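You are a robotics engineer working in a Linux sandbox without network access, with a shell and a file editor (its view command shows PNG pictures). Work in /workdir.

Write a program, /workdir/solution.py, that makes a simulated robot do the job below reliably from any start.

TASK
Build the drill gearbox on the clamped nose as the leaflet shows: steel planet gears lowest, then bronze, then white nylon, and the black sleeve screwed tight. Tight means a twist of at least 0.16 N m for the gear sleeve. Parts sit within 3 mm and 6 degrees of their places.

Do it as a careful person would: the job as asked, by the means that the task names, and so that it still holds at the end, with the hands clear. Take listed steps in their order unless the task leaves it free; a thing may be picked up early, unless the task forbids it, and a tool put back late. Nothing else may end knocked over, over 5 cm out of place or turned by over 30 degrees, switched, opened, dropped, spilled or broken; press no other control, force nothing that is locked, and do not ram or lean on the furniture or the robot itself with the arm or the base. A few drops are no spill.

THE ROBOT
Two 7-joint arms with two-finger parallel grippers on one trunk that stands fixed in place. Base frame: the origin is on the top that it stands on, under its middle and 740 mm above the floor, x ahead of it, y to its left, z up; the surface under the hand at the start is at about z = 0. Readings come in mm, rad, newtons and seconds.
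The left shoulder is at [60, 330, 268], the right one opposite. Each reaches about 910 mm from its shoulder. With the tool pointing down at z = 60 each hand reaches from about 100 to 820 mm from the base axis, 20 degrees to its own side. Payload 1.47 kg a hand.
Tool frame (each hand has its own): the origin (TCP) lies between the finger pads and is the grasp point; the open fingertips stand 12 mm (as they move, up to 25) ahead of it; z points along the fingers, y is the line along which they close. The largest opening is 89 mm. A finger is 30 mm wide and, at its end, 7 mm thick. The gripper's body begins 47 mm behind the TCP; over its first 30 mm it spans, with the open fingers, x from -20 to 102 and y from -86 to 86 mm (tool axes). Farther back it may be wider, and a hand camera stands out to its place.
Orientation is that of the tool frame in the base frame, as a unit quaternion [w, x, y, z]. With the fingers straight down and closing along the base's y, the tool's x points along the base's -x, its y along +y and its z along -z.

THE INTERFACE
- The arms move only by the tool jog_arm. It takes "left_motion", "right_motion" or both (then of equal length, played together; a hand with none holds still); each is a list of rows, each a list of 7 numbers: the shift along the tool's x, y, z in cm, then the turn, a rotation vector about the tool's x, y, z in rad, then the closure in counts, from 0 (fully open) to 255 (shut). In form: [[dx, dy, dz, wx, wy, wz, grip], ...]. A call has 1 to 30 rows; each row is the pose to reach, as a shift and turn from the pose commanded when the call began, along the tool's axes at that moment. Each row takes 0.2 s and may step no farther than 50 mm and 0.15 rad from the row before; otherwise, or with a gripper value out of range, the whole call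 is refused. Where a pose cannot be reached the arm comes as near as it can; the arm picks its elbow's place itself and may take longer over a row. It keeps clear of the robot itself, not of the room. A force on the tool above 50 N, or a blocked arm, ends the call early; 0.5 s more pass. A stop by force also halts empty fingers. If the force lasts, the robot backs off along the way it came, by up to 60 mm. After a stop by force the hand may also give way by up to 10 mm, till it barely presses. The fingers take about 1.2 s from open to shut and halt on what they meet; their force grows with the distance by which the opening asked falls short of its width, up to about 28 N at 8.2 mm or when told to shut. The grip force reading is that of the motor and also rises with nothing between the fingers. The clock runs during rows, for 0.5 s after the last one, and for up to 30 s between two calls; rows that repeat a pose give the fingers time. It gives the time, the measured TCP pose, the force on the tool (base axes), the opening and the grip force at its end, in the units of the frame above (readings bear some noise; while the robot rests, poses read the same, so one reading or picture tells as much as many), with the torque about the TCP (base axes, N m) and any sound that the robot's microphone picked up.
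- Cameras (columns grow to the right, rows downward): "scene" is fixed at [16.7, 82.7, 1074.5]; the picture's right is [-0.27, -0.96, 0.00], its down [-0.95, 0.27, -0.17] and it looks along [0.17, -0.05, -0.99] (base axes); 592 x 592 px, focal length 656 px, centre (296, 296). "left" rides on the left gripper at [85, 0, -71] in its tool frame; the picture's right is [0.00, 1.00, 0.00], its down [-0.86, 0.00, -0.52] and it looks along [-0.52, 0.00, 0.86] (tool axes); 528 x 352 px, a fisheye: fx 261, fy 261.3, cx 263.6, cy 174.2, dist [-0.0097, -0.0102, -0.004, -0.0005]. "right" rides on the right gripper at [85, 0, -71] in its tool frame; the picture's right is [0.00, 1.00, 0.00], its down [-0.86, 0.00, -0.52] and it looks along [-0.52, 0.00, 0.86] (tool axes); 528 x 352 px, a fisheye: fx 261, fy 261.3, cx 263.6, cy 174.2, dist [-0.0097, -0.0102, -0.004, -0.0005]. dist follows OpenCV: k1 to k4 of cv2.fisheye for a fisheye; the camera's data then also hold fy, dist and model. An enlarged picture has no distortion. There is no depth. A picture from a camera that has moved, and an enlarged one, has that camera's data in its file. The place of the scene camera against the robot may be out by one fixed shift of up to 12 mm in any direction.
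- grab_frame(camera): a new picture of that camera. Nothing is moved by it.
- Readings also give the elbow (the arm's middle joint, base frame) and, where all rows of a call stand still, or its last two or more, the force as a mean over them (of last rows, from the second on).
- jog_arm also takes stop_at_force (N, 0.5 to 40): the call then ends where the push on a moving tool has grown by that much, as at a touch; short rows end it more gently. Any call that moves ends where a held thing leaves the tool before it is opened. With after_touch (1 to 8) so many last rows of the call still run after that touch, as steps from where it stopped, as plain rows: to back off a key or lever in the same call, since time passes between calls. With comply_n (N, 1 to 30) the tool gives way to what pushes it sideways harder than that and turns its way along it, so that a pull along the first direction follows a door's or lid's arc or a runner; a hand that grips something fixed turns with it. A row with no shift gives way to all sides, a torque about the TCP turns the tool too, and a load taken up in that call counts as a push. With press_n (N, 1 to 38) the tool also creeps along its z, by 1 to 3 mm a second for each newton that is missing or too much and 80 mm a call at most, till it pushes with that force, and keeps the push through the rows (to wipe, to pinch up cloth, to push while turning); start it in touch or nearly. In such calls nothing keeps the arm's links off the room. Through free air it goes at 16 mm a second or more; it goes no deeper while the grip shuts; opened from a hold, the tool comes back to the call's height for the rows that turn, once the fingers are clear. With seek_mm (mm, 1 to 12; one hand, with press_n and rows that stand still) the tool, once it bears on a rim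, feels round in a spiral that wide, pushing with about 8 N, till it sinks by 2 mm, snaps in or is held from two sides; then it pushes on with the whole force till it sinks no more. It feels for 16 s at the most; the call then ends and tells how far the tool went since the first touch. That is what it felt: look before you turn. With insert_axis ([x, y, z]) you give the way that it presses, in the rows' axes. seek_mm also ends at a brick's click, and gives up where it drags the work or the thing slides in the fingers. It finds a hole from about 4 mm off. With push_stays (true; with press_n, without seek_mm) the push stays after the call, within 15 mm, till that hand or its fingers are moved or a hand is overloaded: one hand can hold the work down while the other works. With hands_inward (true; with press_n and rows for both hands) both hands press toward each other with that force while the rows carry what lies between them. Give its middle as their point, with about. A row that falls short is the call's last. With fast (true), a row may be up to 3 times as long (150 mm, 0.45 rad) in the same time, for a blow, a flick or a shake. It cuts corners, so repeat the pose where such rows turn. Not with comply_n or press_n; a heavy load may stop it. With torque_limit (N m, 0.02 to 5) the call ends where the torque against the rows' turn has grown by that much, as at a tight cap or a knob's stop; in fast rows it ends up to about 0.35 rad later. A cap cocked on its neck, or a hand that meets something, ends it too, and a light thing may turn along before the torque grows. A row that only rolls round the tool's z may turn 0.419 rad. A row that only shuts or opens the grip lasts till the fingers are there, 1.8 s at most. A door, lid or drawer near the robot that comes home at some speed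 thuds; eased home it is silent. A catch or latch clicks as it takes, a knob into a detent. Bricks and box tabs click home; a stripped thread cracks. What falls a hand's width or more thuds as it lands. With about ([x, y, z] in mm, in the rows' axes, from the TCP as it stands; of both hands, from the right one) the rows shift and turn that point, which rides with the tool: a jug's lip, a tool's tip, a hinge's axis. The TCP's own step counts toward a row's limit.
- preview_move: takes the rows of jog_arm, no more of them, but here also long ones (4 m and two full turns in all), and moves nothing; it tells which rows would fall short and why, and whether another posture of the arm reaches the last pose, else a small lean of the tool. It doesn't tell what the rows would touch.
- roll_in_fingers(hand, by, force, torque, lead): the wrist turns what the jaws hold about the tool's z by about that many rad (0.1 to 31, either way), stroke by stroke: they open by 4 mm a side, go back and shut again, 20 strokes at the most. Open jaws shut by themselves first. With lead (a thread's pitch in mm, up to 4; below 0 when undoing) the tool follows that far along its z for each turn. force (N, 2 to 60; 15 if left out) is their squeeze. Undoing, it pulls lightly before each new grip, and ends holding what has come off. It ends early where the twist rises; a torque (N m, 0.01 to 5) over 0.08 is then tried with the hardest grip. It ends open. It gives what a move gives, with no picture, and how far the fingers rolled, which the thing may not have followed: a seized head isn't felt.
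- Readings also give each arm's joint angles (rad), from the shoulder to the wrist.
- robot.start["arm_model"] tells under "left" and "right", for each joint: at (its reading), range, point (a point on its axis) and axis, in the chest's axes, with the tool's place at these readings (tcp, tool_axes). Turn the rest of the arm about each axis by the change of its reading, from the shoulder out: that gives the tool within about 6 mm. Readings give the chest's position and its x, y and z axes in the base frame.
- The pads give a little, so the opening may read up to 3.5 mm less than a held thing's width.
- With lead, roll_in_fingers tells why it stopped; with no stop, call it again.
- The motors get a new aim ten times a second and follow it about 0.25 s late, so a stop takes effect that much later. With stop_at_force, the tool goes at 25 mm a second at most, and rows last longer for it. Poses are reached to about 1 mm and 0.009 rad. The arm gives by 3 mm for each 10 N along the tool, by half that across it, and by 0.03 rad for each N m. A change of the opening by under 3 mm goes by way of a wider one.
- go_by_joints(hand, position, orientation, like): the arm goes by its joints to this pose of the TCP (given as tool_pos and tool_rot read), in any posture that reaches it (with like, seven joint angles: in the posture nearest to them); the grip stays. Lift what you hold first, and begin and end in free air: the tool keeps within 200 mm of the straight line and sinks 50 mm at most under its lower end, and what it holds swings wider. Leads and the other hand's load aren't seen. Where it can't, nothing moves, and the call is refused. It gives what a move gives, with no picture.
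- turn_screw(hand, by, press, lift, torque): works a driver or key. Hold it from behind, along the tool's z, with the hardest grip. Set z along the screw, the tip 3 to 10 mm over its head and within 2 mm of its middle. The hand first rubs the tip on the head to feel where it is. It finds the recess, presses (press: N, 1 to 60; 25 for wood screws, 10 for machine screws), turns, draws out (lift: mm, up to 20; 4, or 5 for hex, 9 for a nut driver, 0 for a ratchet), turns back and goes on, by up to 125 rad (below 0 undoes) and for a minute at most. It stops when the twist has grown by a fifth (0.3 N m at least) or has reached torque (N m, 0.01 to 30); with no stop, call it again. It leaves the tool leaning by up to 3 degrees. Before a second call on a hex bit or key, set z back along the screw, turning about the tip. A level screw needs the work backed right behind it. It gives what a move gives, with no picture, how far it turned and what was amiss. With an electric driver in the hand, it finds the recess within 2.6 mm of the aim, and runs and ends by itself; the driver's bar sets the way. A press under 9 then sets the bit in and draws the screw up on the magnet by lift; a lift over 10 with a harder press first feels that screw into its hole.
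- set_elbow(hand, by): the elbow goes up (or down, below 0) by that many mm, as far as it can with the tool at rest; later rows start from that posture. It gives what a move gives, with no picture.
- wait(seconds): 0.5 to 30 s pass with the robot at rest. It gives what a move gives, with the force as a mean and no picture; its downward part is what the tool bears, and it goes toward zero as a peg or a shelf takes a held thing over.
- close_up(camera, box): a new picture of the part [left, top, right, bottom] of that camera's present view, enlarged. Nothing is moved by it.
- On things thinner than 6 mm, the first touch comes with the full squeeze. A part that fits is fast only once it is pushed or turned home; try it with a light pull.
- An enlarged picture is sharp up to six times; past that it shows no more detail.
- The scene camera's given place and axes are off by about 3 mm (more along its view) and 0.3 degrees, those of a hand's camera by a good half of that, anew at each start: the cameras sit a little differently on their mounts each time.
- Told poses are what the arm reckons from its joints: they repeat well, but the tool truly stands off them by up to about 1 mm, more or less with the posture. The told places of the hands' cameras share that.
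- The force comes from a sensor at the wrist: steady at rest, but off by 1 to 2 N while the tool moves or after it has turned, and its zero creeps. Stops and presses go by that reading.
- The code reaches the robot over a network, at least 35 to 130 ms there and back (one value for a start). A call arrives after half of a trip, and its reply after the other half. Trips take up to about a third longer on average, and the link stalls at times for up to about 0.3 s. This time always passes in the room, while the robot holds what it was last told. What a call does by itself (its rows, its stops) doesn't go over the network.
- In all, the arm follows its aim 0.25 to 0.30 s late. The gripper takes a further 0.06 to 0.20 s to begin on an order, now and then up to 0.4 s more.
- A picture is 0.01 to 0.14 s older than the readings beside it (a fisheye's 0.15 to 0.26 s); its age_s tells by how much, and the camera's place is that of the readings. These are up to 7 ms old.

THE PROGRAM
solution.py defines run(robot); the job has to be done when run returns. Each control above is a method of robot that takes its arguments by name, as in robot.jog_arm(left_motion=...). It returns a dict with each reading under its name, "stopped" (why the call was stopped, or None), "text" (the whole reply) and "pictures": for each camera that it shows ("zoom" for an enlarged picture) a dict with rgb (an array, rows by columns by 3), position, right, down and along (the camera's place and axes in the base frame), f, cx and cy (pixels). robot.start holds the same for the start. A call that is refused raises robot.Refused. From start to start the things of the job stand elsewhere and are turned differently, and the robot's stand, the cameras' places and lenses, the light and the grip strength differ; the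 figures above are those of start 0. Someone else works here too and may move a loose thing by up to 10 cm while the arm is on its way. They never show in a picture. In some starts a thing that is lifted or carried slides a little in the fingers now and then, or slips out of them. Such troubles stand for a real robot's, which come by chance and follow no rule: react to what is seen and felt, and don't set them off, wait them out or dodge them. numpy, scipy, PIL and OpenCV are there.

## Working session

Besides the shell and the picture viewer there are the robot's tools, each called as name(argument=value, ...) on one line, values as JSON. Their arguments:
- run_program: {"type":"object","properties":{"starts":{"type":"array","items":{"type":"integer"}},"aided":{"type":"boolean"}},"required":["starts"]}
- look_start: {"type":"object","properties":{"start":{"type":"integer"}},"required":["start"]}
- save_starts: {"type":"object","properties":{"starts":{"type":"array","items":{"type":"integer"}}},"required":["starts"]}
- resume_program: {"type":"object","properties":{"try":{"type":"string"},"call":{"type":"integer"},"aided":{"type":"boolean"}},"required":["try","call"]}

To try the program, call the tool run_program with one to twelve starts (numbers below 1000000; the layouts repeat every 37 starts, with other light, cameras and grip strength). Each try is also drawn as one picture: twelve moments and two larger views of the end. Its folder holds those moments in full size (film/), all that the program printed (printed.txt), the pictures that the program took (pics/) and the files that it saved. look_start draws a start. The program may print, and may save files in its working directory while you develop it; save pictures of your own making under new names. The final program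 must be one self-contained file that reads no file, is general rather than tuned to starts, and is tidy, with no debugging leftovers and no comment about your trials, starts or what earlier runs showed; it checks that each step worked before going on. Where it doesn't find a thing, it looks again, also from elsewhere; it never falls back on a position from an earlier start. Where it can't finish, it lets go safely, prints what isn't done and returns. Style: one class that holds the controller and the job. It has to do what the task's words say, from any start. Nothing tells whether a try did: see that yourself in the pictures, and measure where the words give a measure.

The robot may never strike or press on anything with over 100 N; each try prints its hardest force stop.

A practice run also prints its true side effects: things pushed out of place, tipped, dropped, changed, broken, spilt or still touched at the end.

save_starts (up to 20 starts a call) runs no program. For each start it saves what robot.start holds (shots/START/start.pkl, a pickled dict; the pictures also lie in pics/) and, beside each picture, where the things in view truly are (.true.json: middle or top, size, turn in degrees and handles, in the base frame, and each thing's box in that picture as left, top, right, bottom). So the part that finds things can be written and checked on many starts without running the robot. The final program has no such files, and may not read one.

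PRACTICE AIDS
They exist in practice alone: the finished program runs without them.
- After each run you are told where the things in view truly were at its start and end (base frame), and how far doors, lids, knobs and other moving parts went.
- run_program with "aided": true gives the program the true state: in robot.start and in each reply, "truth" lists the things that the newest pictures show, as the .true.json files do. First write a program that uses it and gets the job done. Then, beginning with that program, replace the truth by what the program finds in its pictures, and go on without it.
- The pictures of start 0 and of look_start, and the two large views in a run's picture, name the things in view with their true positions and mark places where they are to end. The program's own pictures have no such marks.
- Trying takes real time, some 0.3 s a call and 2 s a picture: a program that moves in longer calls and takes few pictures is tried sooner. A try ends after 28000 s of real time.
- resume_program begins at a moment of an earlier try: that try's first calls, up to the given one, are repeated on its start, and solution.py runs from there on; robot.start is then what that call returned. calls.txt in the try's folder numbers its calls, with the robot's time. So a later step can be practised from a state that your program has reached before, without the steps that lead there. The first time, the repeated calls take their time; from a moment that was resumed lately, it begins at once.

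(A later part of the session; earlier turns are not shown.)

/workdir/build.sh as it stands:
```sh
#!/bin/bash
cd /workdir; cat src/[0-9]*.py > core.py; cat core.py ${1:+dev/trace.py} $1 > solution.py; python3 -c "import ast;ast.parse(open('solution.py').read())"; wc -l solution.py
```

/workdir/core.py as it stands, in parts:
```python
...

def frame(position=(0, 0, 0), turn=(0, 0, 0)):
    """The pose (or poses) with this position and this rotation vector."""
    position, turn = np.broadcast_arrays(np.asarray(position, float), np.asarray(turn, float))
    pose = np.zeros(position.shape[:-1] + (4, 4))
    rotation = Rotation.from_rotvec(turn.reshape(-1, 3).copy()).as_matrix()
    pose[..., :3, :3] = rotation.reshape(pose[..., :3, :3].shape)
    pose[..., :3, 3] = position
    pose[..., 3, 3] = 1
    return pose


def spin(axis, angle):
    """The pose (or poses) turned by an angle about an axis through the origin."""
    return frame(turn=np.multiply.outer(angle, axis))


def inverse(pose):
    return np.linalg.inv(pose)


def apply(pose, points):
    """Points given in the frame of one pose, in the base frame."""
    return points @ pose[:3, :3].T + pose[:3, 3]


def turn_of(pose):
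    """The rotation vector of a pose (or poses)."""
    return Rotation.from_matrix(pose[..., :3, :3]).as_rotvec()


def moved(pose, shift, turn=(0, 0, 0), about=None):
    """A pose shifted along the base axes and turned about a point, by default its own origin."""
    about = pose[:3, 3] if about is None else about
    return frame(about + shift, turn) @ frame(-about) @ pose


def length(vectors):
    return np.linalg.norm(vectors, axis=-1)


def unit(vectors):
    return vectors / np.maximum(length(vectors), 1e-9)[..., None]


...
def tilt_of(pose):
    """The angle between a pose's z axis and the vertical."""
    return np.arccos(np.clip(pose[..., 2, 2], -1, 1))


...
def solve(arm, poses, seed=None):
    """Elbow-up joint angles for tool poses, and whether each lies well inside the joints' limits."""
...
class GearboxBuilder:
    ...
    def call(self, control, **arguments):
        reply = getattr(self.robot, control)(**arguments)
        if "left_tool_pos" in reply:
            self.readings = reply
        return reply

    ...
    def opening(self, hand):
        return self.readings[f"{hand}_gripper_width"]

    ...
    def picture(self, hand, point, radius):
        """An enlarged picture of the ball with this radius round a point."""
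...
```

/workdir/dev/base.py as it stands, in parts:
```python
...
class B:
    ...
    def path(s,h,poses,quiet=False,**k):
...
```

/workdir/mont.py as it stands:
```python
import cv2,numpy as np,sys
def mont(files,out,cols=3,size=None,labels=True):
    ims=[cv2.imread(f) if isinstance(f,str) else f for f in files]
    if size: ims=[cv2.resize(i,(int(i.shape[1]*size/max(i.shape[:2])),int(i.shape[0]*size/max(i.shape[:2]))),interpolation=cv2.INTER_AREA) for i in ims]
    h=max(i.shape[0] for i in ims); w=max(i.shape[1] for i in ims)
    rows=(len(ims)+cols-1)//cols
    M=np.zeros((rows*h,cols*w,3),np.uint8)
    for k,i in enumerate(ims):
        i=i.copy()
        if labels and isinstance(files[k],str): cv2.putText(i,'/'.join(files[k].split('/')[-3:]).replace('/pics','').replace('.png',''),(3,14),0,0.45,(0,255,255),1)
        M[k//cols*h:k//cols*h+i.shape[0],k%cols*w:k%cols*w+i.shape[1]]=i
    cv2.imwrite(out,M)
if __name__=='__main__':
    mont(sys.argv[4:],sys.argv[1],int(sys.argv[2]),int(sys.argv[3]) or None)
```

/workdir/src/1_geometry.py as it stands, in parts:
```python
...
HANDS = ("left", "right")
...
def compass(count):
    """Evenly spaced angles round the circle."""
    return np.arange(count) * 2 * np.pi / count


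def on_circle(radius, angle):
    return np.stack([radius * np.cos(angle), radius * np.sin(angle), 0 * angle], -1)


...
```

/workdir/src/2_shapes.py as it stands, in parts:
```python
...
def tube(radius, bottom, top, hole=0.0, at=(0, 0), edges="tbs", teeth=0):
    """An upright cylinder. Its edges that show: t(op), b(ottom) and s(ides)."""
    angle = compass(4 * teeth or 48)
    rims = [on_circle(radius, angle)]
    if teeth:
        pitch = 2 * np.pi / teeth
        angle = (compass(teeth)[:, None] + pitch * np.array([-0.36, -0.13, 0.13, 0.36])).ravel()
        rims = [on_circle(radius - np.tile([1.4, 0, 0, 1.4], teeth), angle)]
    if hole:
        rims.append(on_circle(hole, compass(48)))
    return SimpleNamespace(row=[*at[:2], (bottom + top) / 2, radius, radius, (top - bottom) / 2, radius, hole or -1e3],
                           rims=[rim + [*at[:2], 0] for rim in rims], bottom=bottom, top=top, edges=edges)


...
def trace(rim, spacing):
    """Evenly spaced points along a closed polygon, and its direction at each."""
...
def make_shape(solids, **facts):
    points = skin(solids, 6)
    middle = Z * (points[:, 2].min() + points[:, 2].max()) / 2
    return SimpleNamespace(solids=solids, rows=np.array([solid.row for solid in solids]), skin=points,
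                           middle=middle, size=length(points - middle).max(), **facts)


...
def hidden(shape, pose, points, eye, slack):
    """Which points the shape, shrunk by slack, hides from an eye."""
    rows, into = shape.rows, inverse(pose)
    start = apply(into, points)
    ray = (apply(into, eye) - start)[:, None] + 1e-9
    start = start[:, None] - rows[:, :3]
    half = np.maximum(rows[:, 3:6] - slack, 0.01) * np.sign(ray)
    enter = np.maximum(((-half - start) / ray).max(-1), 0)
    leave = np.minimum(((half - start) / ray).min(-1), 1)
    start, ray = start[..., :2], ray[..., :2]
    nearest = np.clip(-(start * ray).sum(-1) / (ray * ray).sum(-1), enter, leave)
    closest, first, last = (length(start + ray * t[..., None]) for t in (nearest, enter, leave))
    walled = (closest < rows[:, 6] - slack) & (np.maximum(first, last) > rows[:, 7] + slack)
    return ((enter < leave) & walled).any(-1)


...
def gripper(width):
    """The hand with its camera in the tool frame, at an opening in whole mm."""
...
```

View /tmp/m.png

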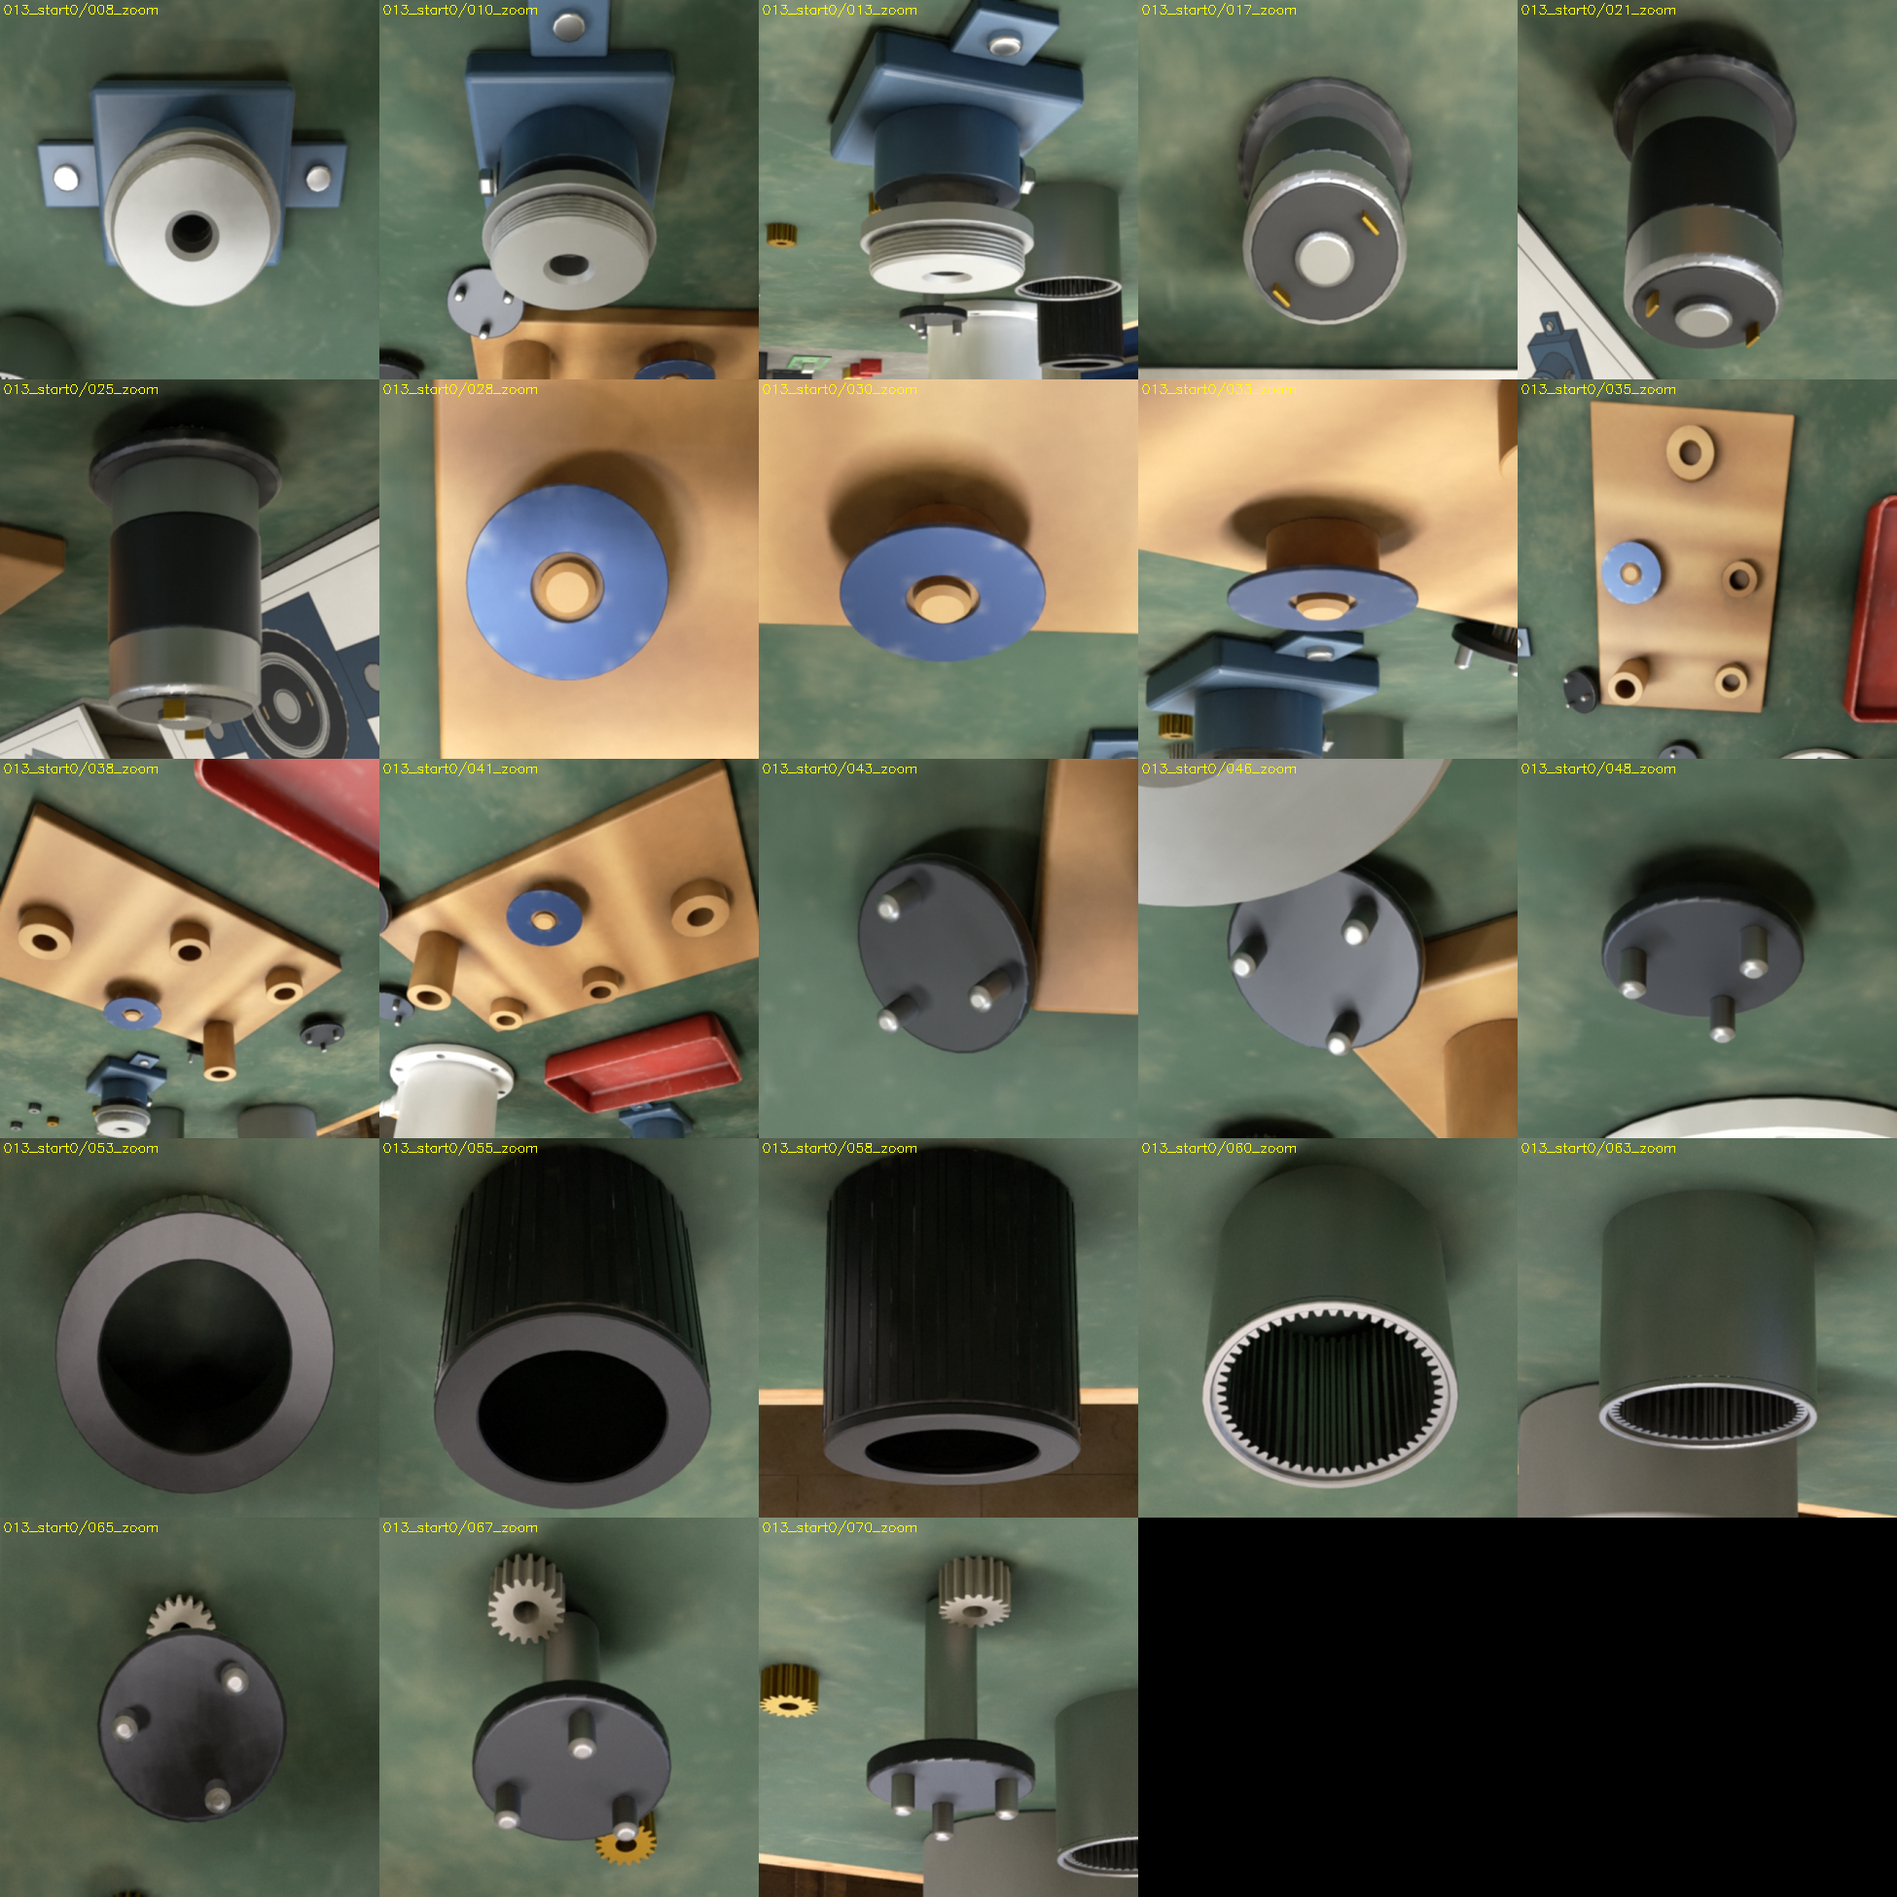

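```bash
cd /workdir
cat > src/4_vision.py <<'E'
# ---------------------------------------------------------------- seeing

CAMERA = frame((85, 0, -71)) @ spin(Y, -0.5421) @ spin(Z, np.pi / 2)
BODY_MARGIN = 8
WAY_MARGIN = 14


def make_view(picture, tool, mount, width):
    """A picture with its camera's data, the tool's pose and the fingers' opening."""
    axes = np.array([picture["right"], picture["down"], picture["along"]])
    return SimpleNamespace(rgb=np.float32(picture["rgb"]), eye=picture["position"] + tool[:3, :3] @ mount, axes=axes,
                           f=picture["f"], centre=np.array([picture["cx"], picture["cy"]]) - 0.5,
                           tool=tool, hand=gripper(round(width)), fields={})


def project(view, points):
    local = (points - view.eye) @ view.axes.T
    return local[..., :2] / np.maximum(local[..., 2:], 1) * view.f + view.centre


def scale_at(view, point):
    """Pixels to a millimetre at a point."""
    return view.f / max((point - view.eye) @ view.axes[2], 1)


def in_picture(view, pixels, border=2):
    return ((pixels > border) & (pixels < np.array(view.rgb.shape[1::-1]) - 1 - border)).all(-1)


def pick_pixels(image, pixels):
    """An image's values at pixels; beyond it, those at its border."""
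    columns, rows = (np.clip(pixels[..., k] + 0.5, 0, image.shape[1 - k] - 1).astype(np.int32) for k in (0, 1))
    return image[rows, columns]


def edge_field(view, blur):
    """For each pixel, the edge's direction (its doubled angle, as a complex number), long where it is distinct."""
    blur = 1.4 ** max(round(np.log(blur) / np.log(1.4)), -1)
    if blur not in view.fields:
        tone = cv2.GaussianBlur(np.log(view.rgb + 20), (0, 0), blur)
        across, down = (cv2.Sobel(tone, cv2.CV_32F, 1 - k, k, scale=np.hypot(blur, 1) / 8) for k in (0, 1))
        xx, yy, xy = ((a * b).sum(-1) for a, b in ((across, across), (down, down), (across, down)))
        field = (xx - yy + 2j * xy) / (xx + yy + 0.06 ** 2)
        view.fields[blur] = np.pad(field[1:-1, 1:-1], 1).astype(np.complex64)
    return view.fields[blur]


def rim_points(shape, spacing):
    """Points on the shape's top and bottom edges, with the edges' directions."""
    if spacing not in shape.traced:
        lines = [np.hstack(trace(rim + Z * level, spacing)) for solid in shape.solids
                 for mark, level in (("t", solid.top), ("b", solid.bottom)) for rim, marks in zip(solid.rims, (mark, mark.upper()))
                 if marks in solid.edges]
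        shape.traced[spacing] = np.vstack([np.zeros((0, 6)), *lines])
    return shape.traced[spacing]


def outline(view, shape, pose, spacing, blockers=()):
    """The points of a shape's edges that a view shows, and each edge's normal in the picture."""
    eye = apply(inverse(pose), view.eye)
    lines = [rim_points(shape, spacing)]
    for solid in shape.solids:
        if "s" in solid.edges:
            rays = (solid.rims[0] - eye) @ [1, 1j, 0]
            bearings = np.angle(rays / rays.mean())
            count = int((solid.top - solid.bottom) / spacing) + 1
            levels = solid.bottom + (np.arange(count) + 0.5) * (solid.top - solid.bottom) / count
            if np.ptp(bearings) < 2:
                lines += [np.column_stack([np.tile(solid.rims[0][k, :2], (count, 1)), levels, np.tile(Z, (count, 1))])
                          for k in (bearings.argmin(), bearings.argmax())]
    lines = np.vstack(lines)
    points, directions = apply(pose, lines[:, :3]), lines[:, 3:] @ pose[:3, :3].T
    pixels = project(view, points)
    tangents = project(view, points + 0.1 * directions) - pixels
    seen = ~hidden(shape, pose, points, view.eye, 0.15) & (length(tangents) > 0.025 * scale_at(view, pose[:3, 3]))
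    for other, place in blockers:
        seen[seen] = ~hidden(other, place, points[seen], view.eye, 0.15)
    return points[seen], unit(tangents[seen]) @ [[0, -1], [1, 0]]


def scan(view, shape, pose, shifts, grain, blockers=()):
    """How well a shape's edges match a view, for each shift of its pose; grain is the misfit borne, in mm."""
    points, normals = outline(view, shape, pose, max(round(shape.size / 7, 1), 0.8), blockers)
    field = edge_field(view, grain * scale_at(view, pose[:3, 3]))
    local = np.float32((points - view.eye) @ view.axes.T) + np.float32(shifts @ view.axes.T)[:, None]
    pixels = local[..., :2] / local[..., 2:] * np.float32(view.f) + np.float32(view.centre)
    return (pick_pixels(field, pixels) @ np.complex64((normals @ [1, -1j]) ** 2)).real / max(len(points), 20)


def edge_offsets(view, points, normals, reach):
    """How far along its normal the picture's edge lies from each point (mm), how that changes as the
    point moves, and how distinct the edge is."""
    local = (points - view.eye) @ view.axes.T
    scale = view.f / local[:, 2]
    span = max(reach * scale.mean(), 1.5)
    blur = max(0.6, round(span / 6))
    if ("smooth", blur) not in view.fields:
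        view.fields["smooth", blur] = cv2.GaussianBlur(view.rgb, (0, 0), blur)
    step = span / 8
    offsets = np.arange(-10, 11) * step
    pixels = project(view, points)
    grid = np.float32(pixels[:, None] + normals[:, None] * offsets[:, None])
    lead = np.float32(normals[:, None] * max(step, 0.7))
    ahead, behind = (cv2.remap(view.fields["smooth", blur], grid + sign * lead, None, cv2.INTER_LINEAR) for sign in (1, -1))
    contrast = length(ahead - behind) / np.sqrt(length(ahead + behind) + 60)
    agreement = (pick_pixels(edge_field(view, blur), grid) * (normals @ [1, -1j])[:, None] ** 2).real
    before, here, after = contrast[:, :-2], contrast[:, 1:-1], contrast[:, 2:]
    merit = (here > before) * (here >= after) * np.maximum(agreement[:, 1:-1], 0) * np.sqrt(here) / (1 + (offsets[1:-1] / span) ** 2)
    best = (np.arange(len(points)), merit.argmax(1))
    peak = 0.5 * (before - after)[best] / np.minimum((before - 2 * here + after)[best], -1e-6)
    distinct = (merit[best] > 0) * np.maximum(agreement[:, 1:-1][best], 0) * in_picture(view, pixels, span + 2)
    slopes = np.column_stack([normals, -(normals * local[:, :2]).sum(1) / local[:, 2]]) @ view.axes
    return (offsets[1:-1][best[1]] + np.clip(peak, -1, 1) * step) / scale, slopes, distinct


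def refine(views, shape, pose, doubt, reaches=(2, 1, 0.5, 0.3), blockers=(), basis=np.eye(3)):
    """Fits a shape's pose to the edges in views. Returns it with the share of its edges that are there.

    doubt is how far the pose may be out: three shifts and three turns, along the axes of basis.
    """
    first, pivot = pose, apply(pose, shape.middle)
    stiffness = np.kron(np.eye(2), basis) @ np.diag(1 / np.square(doubt)) @ np.kron(np.eye(2), basis.T)
    support = 0.0
    for reach in reaches:
        middle, rows = apply(pose, shape.middle), []
        for view in views:
            points, normals = outline(view, shape, pose, max(round(shape.size / 25, 1), 0.3), [*blockers, (view.hand, view.tool)])
            if len(points):
                offsets, slopes, distinct = edge_offsets(view, points, normals, reach)
                rows.append(np.column_stack([slopes, np.cross(points - middle, slopes), offsets, distinct]))
        if not rows:
            return first, 0.0
        slopes, offsets, distinct = np.hsplit(np.vstack(rows), [6, 7])
        noise = max(reach / 4, 0.5 / scale_at(views[0], middle))
        gone = np.append(middle - pivot, turn_of(pose @ inverse(first)))
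        step = np.zeros((6, 1))
        for widen in (4, 2, 1, 1):
            weights = distinct / (1 + ((offsets - slopes @ step) / (noise * widen)) ** 2)
            pull = slopes.T * weights.T * 60 / max(len(slopes), 60) / noise ** 2
            step = np.linalg.solve(pull @ slopes + stiffness, pull @ offsets - stiffness @ gone[:, None])
        pose = moved(pose, step[:3, 0], step[3:, 0], middle)
        support = float((np.minimum(2 * distinct, 1) * (np.abs(offsets - slopes @ step) < 2 * noise)).sum() / max(len(slopes), 60))
    return pose, support


def spread(reach, step, across=X, along=Y):
    """Shifts on a square grid."""
    ticks = np.arange(-int(reach / step), int(reach / step) + 1) * step
    return (ticks[:, None, None] * across + ticks[:, None] * along).reshape(-1, 3)


E
python3 - <<'E'
p='/workdir/src/2_shapes.py'; s=open(p).read()
s=s.replace("middle=middle, size=","traced={}, middle=middle, size=").replace('"""An upright cylinder. Its edges that show: t(op), b(ottom) and s(ides)."""','"""An upright cylinder. Its edges that show: t(op), b(ottom), s(ides), and T and B of its hole."""')
open(p,'w').write(s)
E
cat src/[0-9]*.py > core.py
cat > dev/off.py <<'E'
import sys,glob,pickle,json,time,os
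sys.path.insert(0,'/workdir')
from core import *
import core
from mont import mont
np.set_printoptions(precision=2,suppress=True,linewidth=200)
def load(run):
    out={}
    pngs=sorted(glob.glob(f'/workdir/runs/{run}/pics/*zoom*.png'),key=lambda f:int(os.path.basename(f).split('_')[0]))
    pk=sorted(glob.glob(f'/workdir/runs/{run}/v*.pkl'),key=lambda f:int(os.path.basename(f)[1:-4]))
    pngs=pngs[len(pngs)-len(pk):]
    for f,g in zip(pk,pngs):
        d=pickle.load(open(f,'rb'))
        v=SimpleNamespace(rgb=np.float32(cv2.imread(g)[...,::-1]),eye=d['eye'],axes=d['axes'],f=d['f'],centre=d['centre'],tool=d['tool'],hand=gripper(round(d['width'])),fields={},side=d['hand'],point=d['point'],truth=d.get('truth'),n=int(os.path.basename(f)[1:-4]),png=g,width=d['width'])
        out[v.n]=v
    return out
def show(v,items,s=1.0,gamma=1.0,text=None,spacing=1.0):
    im=np.uint8(255*(v.rgb[...,::-1]/255)**gamma); im=cv2.resize(im,None,fx=s,fy=s,interpolation=cv2.INTER_CUBIC)
    for it in items:
        shape,pose=it[:2]; col=it[2] if len(it)>2 else (0,0,255)
        pts,_=outline(v,shape,pose,spacing,[(v.hand,v.tool)])
        for p in (project(v,pts)+.5)*s:
            if 0<=p[0]<im.shape[1] and 0<=p[1]<im.shape[0]: im[int(p[1]):int(p[1])+1+(s>1),int(p[0]):int(p[0])+1+(s>1)]=col
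    cv2.putText(im,str(getattr(v,'n',''))+' '+(text or ''),(3,14),0,.5,(0,255,255),1)
    return im
def P6(T): return '[%.2f %.2f %.2f|tilt %.1f yaw %.1f]'%(*T[:3,3],np.degrees(tilt_of(T)),np.degrees(np.arctan2(T[1,0],T[0,0])))
E
cat > dev/rect.py <<'E'
from off import *
V=load('013_start0'); print(list(V))
ims=[]
def side(v,c,R,H,z0=-8):
    d=v.eye-c; d[2]=0; d=unit(d); t=np.cross(Z,d); s=7
    a,b=np.meshgrid(np.arange(-R,R,1/s),np.arange(H,z0,-1/s))
    px=project(v,c+a[...,None]*t+b[...,None]*Z).astype('f4')
    im=cv2.remap(np.uint8(255*(v.rgb[...,::-1]/255)**.6),px,None,cv2.INTER_CUBIC)
    for z in range(0,H,5):
        for x in range(-R//5*5,R,5): cv2.circle(im,((x+R)*s,(H-z)*s),1 if x else 2,(0,0,255) if z%10 else (0,255,255),-1)
        if z%10==0: cv2.putText(im,str(z),(0,(H-z)*s+4),0,.4,(0,255,255),1)
    ims.append(im)
side(V[9],np.array([219.4,-18.5,0]),42,76); side(V[18],np.array([387,-66.,0]),42,84); side(V[24],np.array([275.5,-167.5,0]),42,50)
side(V[43],np.array([43,201.,0]),42,76); side(V[47],np.array([133,57.,0]),42,60); side(V[53],np.array([169,143.,0]),42,64)
mont(ims,'/tmp/m.png',3)
E
cd dev; python3 rect.py
```

```text
[5, 7, 9, 12, 15, 18, 20, 22, 24, 26, 28, 30, 32, 34, 36, 39, 41, 43, 45, 47, 49, 51, 53]
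```

View /tmp/m.png

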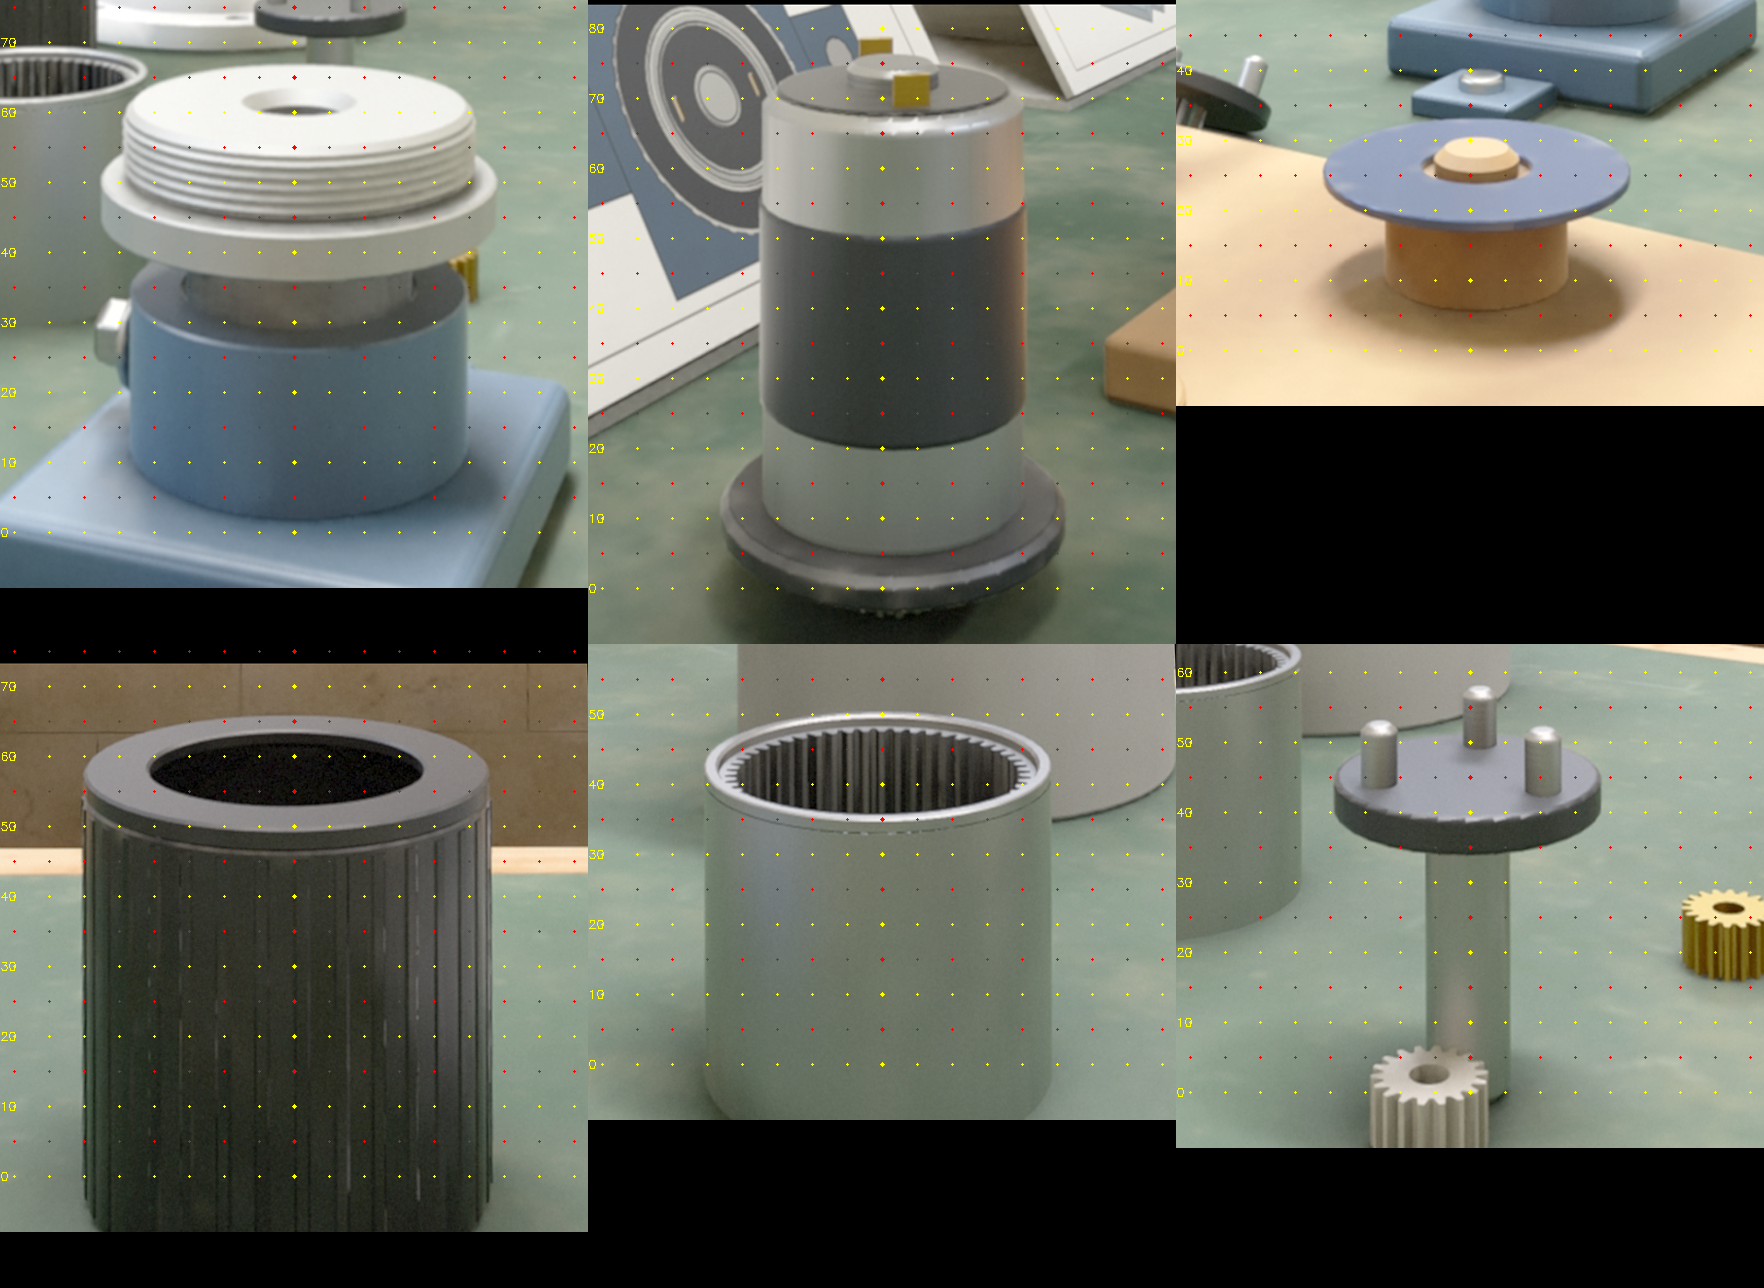

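```bash
cd /workdir/dev; cat > dims.py <<'E'
from off import *
V=load('013_start0')
# circles: name -> [r,z,offset radius]; blockers shape built roughly
P={
'nose':dict(v=[5,7,9],pose=frame([219.4,-18.5,0]),c=[[23.6,62],[8.25,62],[6.2,59.8],[28,51],[28,45],[24,34],[24,12]],s=[[28,45,51],[24,12,34]],
  b=[tube(23.5,52,62,hole=8.3),tube(24.9,52,60.5,hole=6.2),tube(27.9,45,51,hole=6.2),tube(17,34,45),tube(23.9,12,34)]),
'motor':dict(v=[12,15,18],pose=frame([387,-66,0]),c=[[24.5,9.5],[24.5,12],[23.5,13],[18.5,13],[18.8,27],[18.8,56],[18.5,70],[16.5,71.5],[6.5,71.5],[5.6,74]],s=[[18.8,27,56],[18.5,56,70],[18.5,13,27]],
  b=[tube(24.3,9.7,12),tube(18.4,13,70),tube(16.3,70,71.3),tube(6.3,71,73.5)]),
'washer':dict(v=[20,22,24],pose=frame([275.5,-167.5,0]),c=[[21.7,26.5],[21.7,25.3],[8,26.5],[13,12],[4.7,29]],s=[[13,12,25]],b=[tube(21.5,25.4,26.3,hole=8.1),tube(12.9,12,25),tube(5,25,28.5)]),
'sleeve':dict(v=[39,41,43],pose=frame([43,201,0]),c=[[28.5,58],[19.5,58],[28.7,54.5],[28.7,0]],s=[[29,0,54]],b=[tube(28.3,0,57.8,hole=19.7)]),
'ring':dict(v=[45,47],pose=frame([133,57,0]),c=[[24.3,43],[22.6,43],[22.3,41],[24.5,41],[24.5,0]],s=[[24.5,0,43]],b=[tube(24.2,0,42.8,hole=22.7),tube(24.2,0,40.8,hole=21)]),
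'spindle':dict(v=[49,51,53],pose=frame([169,143,0],Z*np.radians(-38)),c=[[18.3,44.5],[19,43.8],[19,40],[1.33,53,13.1],[2.5,44.5,13.1]],s=[[6,0,40],[2.5,44.5,51.5,13.1]],b=[tube(18.8,40.2,43.8),tube(18.1,43,44.3)]+[tube(2.3,44,51.5,at=p) for p in on_circle(13.1,compass(3))]),
}
mount={h:np.zeros(6) for h in HANDS}; nuis={n:np.zeros(3) for n in V}
base={n:(v.eye.copy(),v.axes.copy()) for n,v in V.items()}
def setv():
    for n,v in V.items():
        R=v.tool[:3,:3]; m=mount[v.side]
        v.eye=base[n][0]+R@m[:3]+nuis[n]; v.axes=base[n][1]@Rotation.from_rotvec(R@m[3:]).as_matrix().T
def sub(e,side):
    off=e[2+side] if len(e)>2+side else 0
    ats=on_circle(off,compass(3)) if off else [np.zeros(3)]
    return make_shape([tube(e[0],e[1],e[2],at=a,edges='s') if side else tube(e[0],e[1]-.01,e[1],at=a,edges='t') for a in ats]),ats
for reach in (2.5,2,1.5,1,1,.7,.5,.5,.35,.35,.35):
    setv(); idx={}; rows=[]
    def col(k,n):
        if k not in idx: idx[k]=(sum(x[1] for x in idx.values()),n)
        return idx[k][0]
    for name,p in P.items():
        blk=[(make_shape(p['b']),p['pose'])]
        for n in p['v']:
            v=V[n]
            for side,L in ((0,p['c']),(1,p['s'])):
                for i,e in enumerate(L):
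                    sh,ats=sub(e,side); pts,nr=outline(v,sh,p['pose'],0.7,blk)
                    if not len(pts): continue
                    o,g,d=edge_offsets(v,pts,nr,reach); loc=apply(inverse(p['pose']),pts)
                    at=np.array(ats)[cdist(loc[:,:2],np.array(ats)[:,:2]).argmin(1)]
                    rad=unit((loc-at)*[1,1,0])@p['pose'][:3,:3].T; R=v.tool[:3,:3]
                    J={col(name,6):np.hstack([g,np.cross(pts-p['pose'][:3,3],g)]),col(v.side,6):-np.hstack([g@R,np.cross(pts-v.eye,g)@R]),col(n,3):-g}
                    if reach<2.2: J[col((name,side,i),3)]=np.column_stack([(g*rad).sum(1),g[:,2]*(1-side),(g*(unit(at)@p['pose'][:3,:3].T)).sum(1)])
                    rows.append((J,o,d))
    N=sum(x[1] for x in idx.values()); A=np.zeros((sum(len(r[1]) for r in rows),N)); k=0
    for J,o,d in rows:
        for c,m in J.items(): A[k:k+len(o),c:c+m.shape[1]]=m
        k+=len(o)
    o=np.concatenate([r[1] for r in rows]); d=np.concatenate([r[2] for r in rows]); S=np.zeros(N); G=np.zeros(N)
    for key,(c,n) in idx.items():
        if key in P: S[c:c+n]=[3,3,.001,.003,.003,.1]; G[c+3:c+5]=p['pose'][2,:2]*0
        elif key in HANDS: S[c:c+n]=[1.5,1.5,1.5,.003,.003,.003]; G[c:c+n]=mount[key]
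        elif isinstance(key,int): S[c:c+n]=.25; G[c:c+n]=nuis[key]
        else: S[c:c+n]=.15 if key[:3]!=('nose',0,0) else [.15,.001,.1]
    x=np.zeros(N); nz=max(reach/4,.07)
    for wd in (4,2,1,1):
        w=d/(1+((o-A@x)/nz/wd)**2)/nz**2/5
        x=np.linalg.solve((A.T*w)@A+np.diag(1/S**2),(A.T*w)@o-G/S**2)
    for key,(c,n) in idx.items():
        u=x[c:c+n]
        if key in P: P[key]['pose']=moved(P[key]['pose'],u[:3],u[3:])
        elif key in HANDS: mount[key]+=u
        elif isinstance(key,int): nuis[key]+=u
        else:
            e=P[key[0]]['s' if key[1] else 'c'][key[2]]; e[0]+=u[0]; e[1]+=u[1]
            if len(e)>2+key[1]: e[-1]+=u[2]
setv(); print(mount, np.median(abs(o-A@x))); print({k:v.round(2).tolist() for k,v in nuis.items() if v.any()})
ims=[]
for name,p in P.items():
    print(name,P6(p['pose']),[np.round(e,2).tolist() for e in p['c']],[np.round(e,2).tolist() for e in p['s']])
    sh=make_shape([s for side,L in ((0,p['c']),(1,p['s'])) for e in L for s in sub(e,side)[0].solids if not side]+[SimpleNamespace(**{**vars(s),'edges':''}) for s in p['b']])
    ims.append(show(V[p['v'][1 if name!='ring' else 0]],[(sh,p['pose'])],1.25,.7,spacing=1.5))
pickle.dump({n:(v.eye,v.axes) for n,v in V.items()},open('/tmp/cal013.pkl','wb'))
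mont(ims,'/tmp/m.png',3)
E
python3 dims.py
```

```text
{'left': array([-0.33, -0.74,  1.5 , -0.  ,  0.  ,  0.  ]), 'right': array([ 0.61,  0.69, -2.06,  0.  ,  0.  , -0.  ])} 0.05553351674809139
{5: [-0.17, 0.17, -0.07], 7: [0.07, -0.14, 0.22], 9: [0.1, -0.03, 0.29], 12: [0.21, 0.01, 0.25], 15: [-0.28, -0.17, -0.47], 18: [0.07, 0.16, -0.33], 20: [-0.08, 0.07, 0.03], 22: [0.06, -0.08, -0.06], 24: [0.02, 0.01, -0.05], 39: [0.08, -0.01, 0.15], 41: [0.12, 0.18, 0.15], 43: [-0.19, -0.17, -0.2], 45: [0.07, 0.03, -0.0], 47: [-0.07, -0.03, 0.13], 49: [-0.26, 0.05, 0.36], 51: [0.04, 0.17, -0.45], 53: [0.22, -0.22, -0.14]}
nose [219.27 -18.45 -0.00|tilt 0.1 yaw 0.1] [[23.91, 62.0], [8.28, 61.95], [6.17, 59.78], [28.37, 51.4], [28.37, 46.09], [23.79, 35.74], [24.3, 13.36]] [[28.3, 45.0, 51.0], [24.28, 12.0, 34.0]]
motor [386.08 -65.80 0.00|tilt 0.1 yaw 0.0] [[24.76, 9.96], [24.59, 12.16], [23.51, 13.27], [18.82, 13.86], [19.02, 27.82], [18.91, 56.0], [18.76, 69.34], [16.64, 71.3], [6.59, 71.72], [6.64, 74.22]] [[19.05, 27.0, 56.0], [18.76, 56.0, 70.0], [18.84, 13.0, 27.0]]
washer [275.81 -167.69 0.00|tilt 0.2 yaw -2.0] [[21.96, 26.4], [21.96, 26.4], [7.99, 26.46], [13.31, 11.3], [4.59, 29.06]] [[13.03, 12.0, 25.0]]
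sleeve [43.31 199.97 -0.00|tilt 0.2 yaw -2.1] [[28.47, 57.68], [19.4, 57.47], [28.39, 55.31], [28.84, -0.26]] [[28.8, 0.0, 54.0]]
ring [132.99 56.41 -0.00|tilt 0.2 yaw 1.9] [[24.43, 42.73], [22.92, 42.26], [22.7, 40.97], [24.05, 41.87], [24.65, -0.17]] [[24.5, 0.0, 43.0]]
spindle [168.84 142.30 0.00|tilt 0.3 yaw -37.8] [[18.55, 44.44], [18.55, 44.44], [18.9, 40.18], [1.61, 53.06, 13.11], [2.52, 44.73, 13.15]] [[5.99, 0.0, 40.0], [2.48, 44.5, 51.5, 13.23]]
```

View /tmp/m.png

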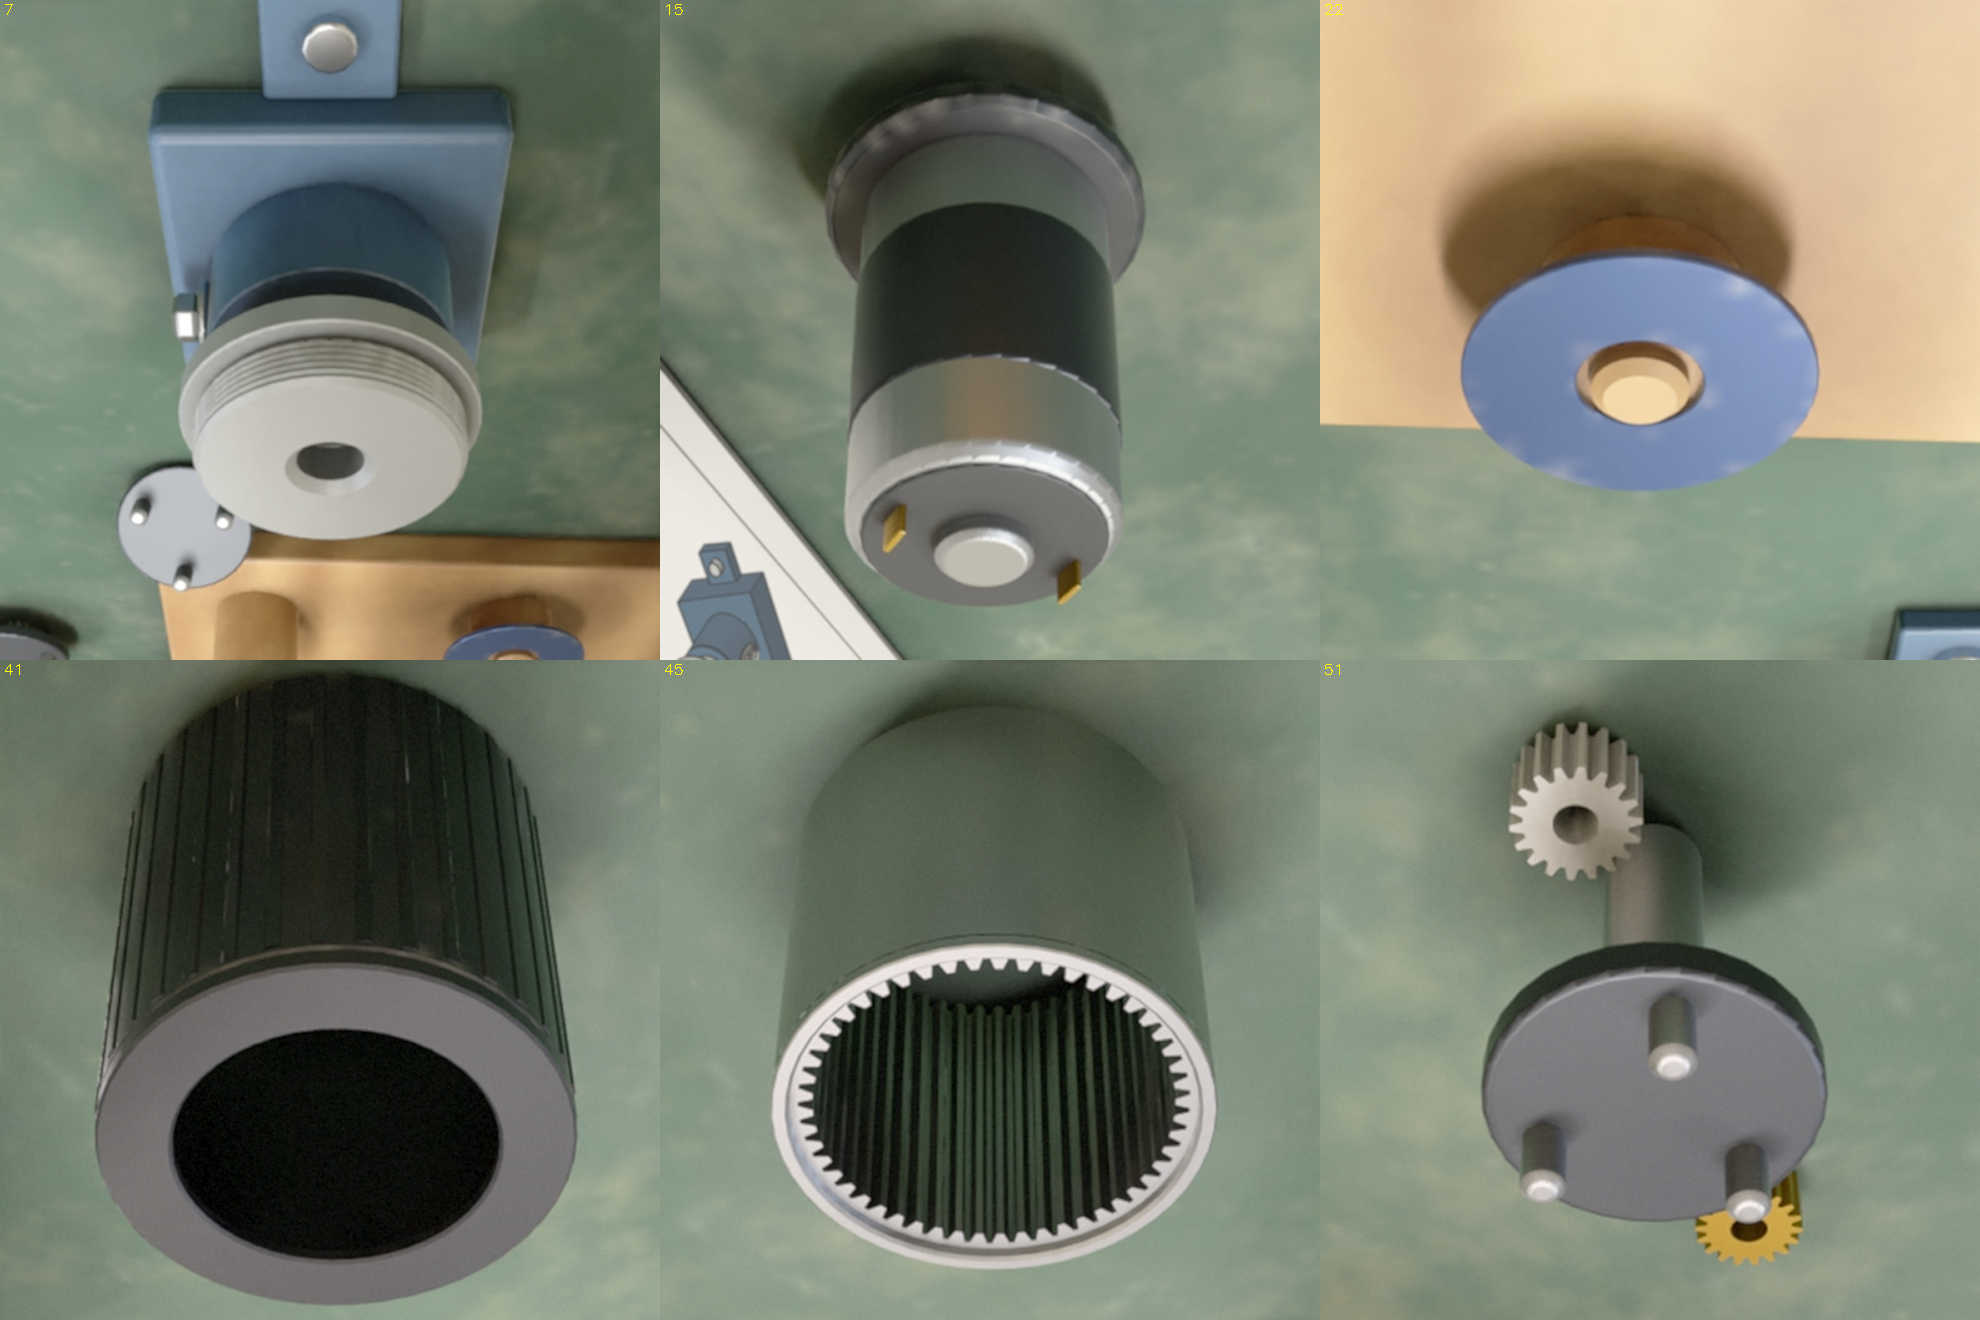

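```bash
cd /workdir; python3 - <<'E'
p='/workdir/src/2_shapes.py'; s=open(p).read()
s=s.replace("leave = np.minimum(((half - start) / ray).min(-1), 1)","leave = np.minimum(((half - start) / ray).min(-1), 1 - 40 / length(ray))")
s=s.replace('"""Which points the shape, shrunk by slack, hides from an eye."""','"""Which points the shape, shrunk by slack, hides from an eye; the eye\'s own housing doesn\'t count."""')
open(p,'w').write(s)
E
cat src/[0-9]*.py > core.py; cd dev; cat > rect2.py <<'E'
from off import *
V=load('013_start0'); cal=pickle.load(open('/tmp/cal013.pkl','rb'))
for n,v in V.items(): v.eye,v.axes=cal[n]
ims=[]
def top(v,c,RX,RY,s,g=10):
    a,b=np.meshgrid(np.arange(-RX,RX,1/s),np.arange(RY,-RY,-1/s))
    px=project(v,c+a[...,None]*X+b[...,None]*Y).astype('f4')
    im=cv2.remap(np.uint8(255*(v.rgb[...,::-1]/255)**.8),px,None,cv2.INTER_CUBIC)
    for y in np.arange(-RY//g*g,RY,g):
        for x in np.arange(-RX//g*g,RX,g): cv2.circle(im,(int((x+RX)*s),int((RY-y)*s)),1 if x and y else 2,(0,0,255) if x and y else (0,255,255),-1)
    return im
ims=[top(V[26],np.array([275.8,-167.7,12]),110,100,4),top(V[5],np.array([219.3,-18.45,12]),70,70,5.7),top(V[5],np.array([219.3,-18.45,3]),70,70,5.7)]
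from meas import V as VV
w=VV('/workdir/runs/010_start0/pics/138_zoom.png'); v=SimpleNamespace(rgb=np.float32(w.bgr[...,::-1]),eye=w.C,axes=w.R,f=w.f,centre=w.c)
ims.append(top(v,np.array([323.7,167.3,9]),10,10,40,1))
mont(ims,'/tmp/m.png',2)
E
python3 rect2.py
```

```text
(no output)
```

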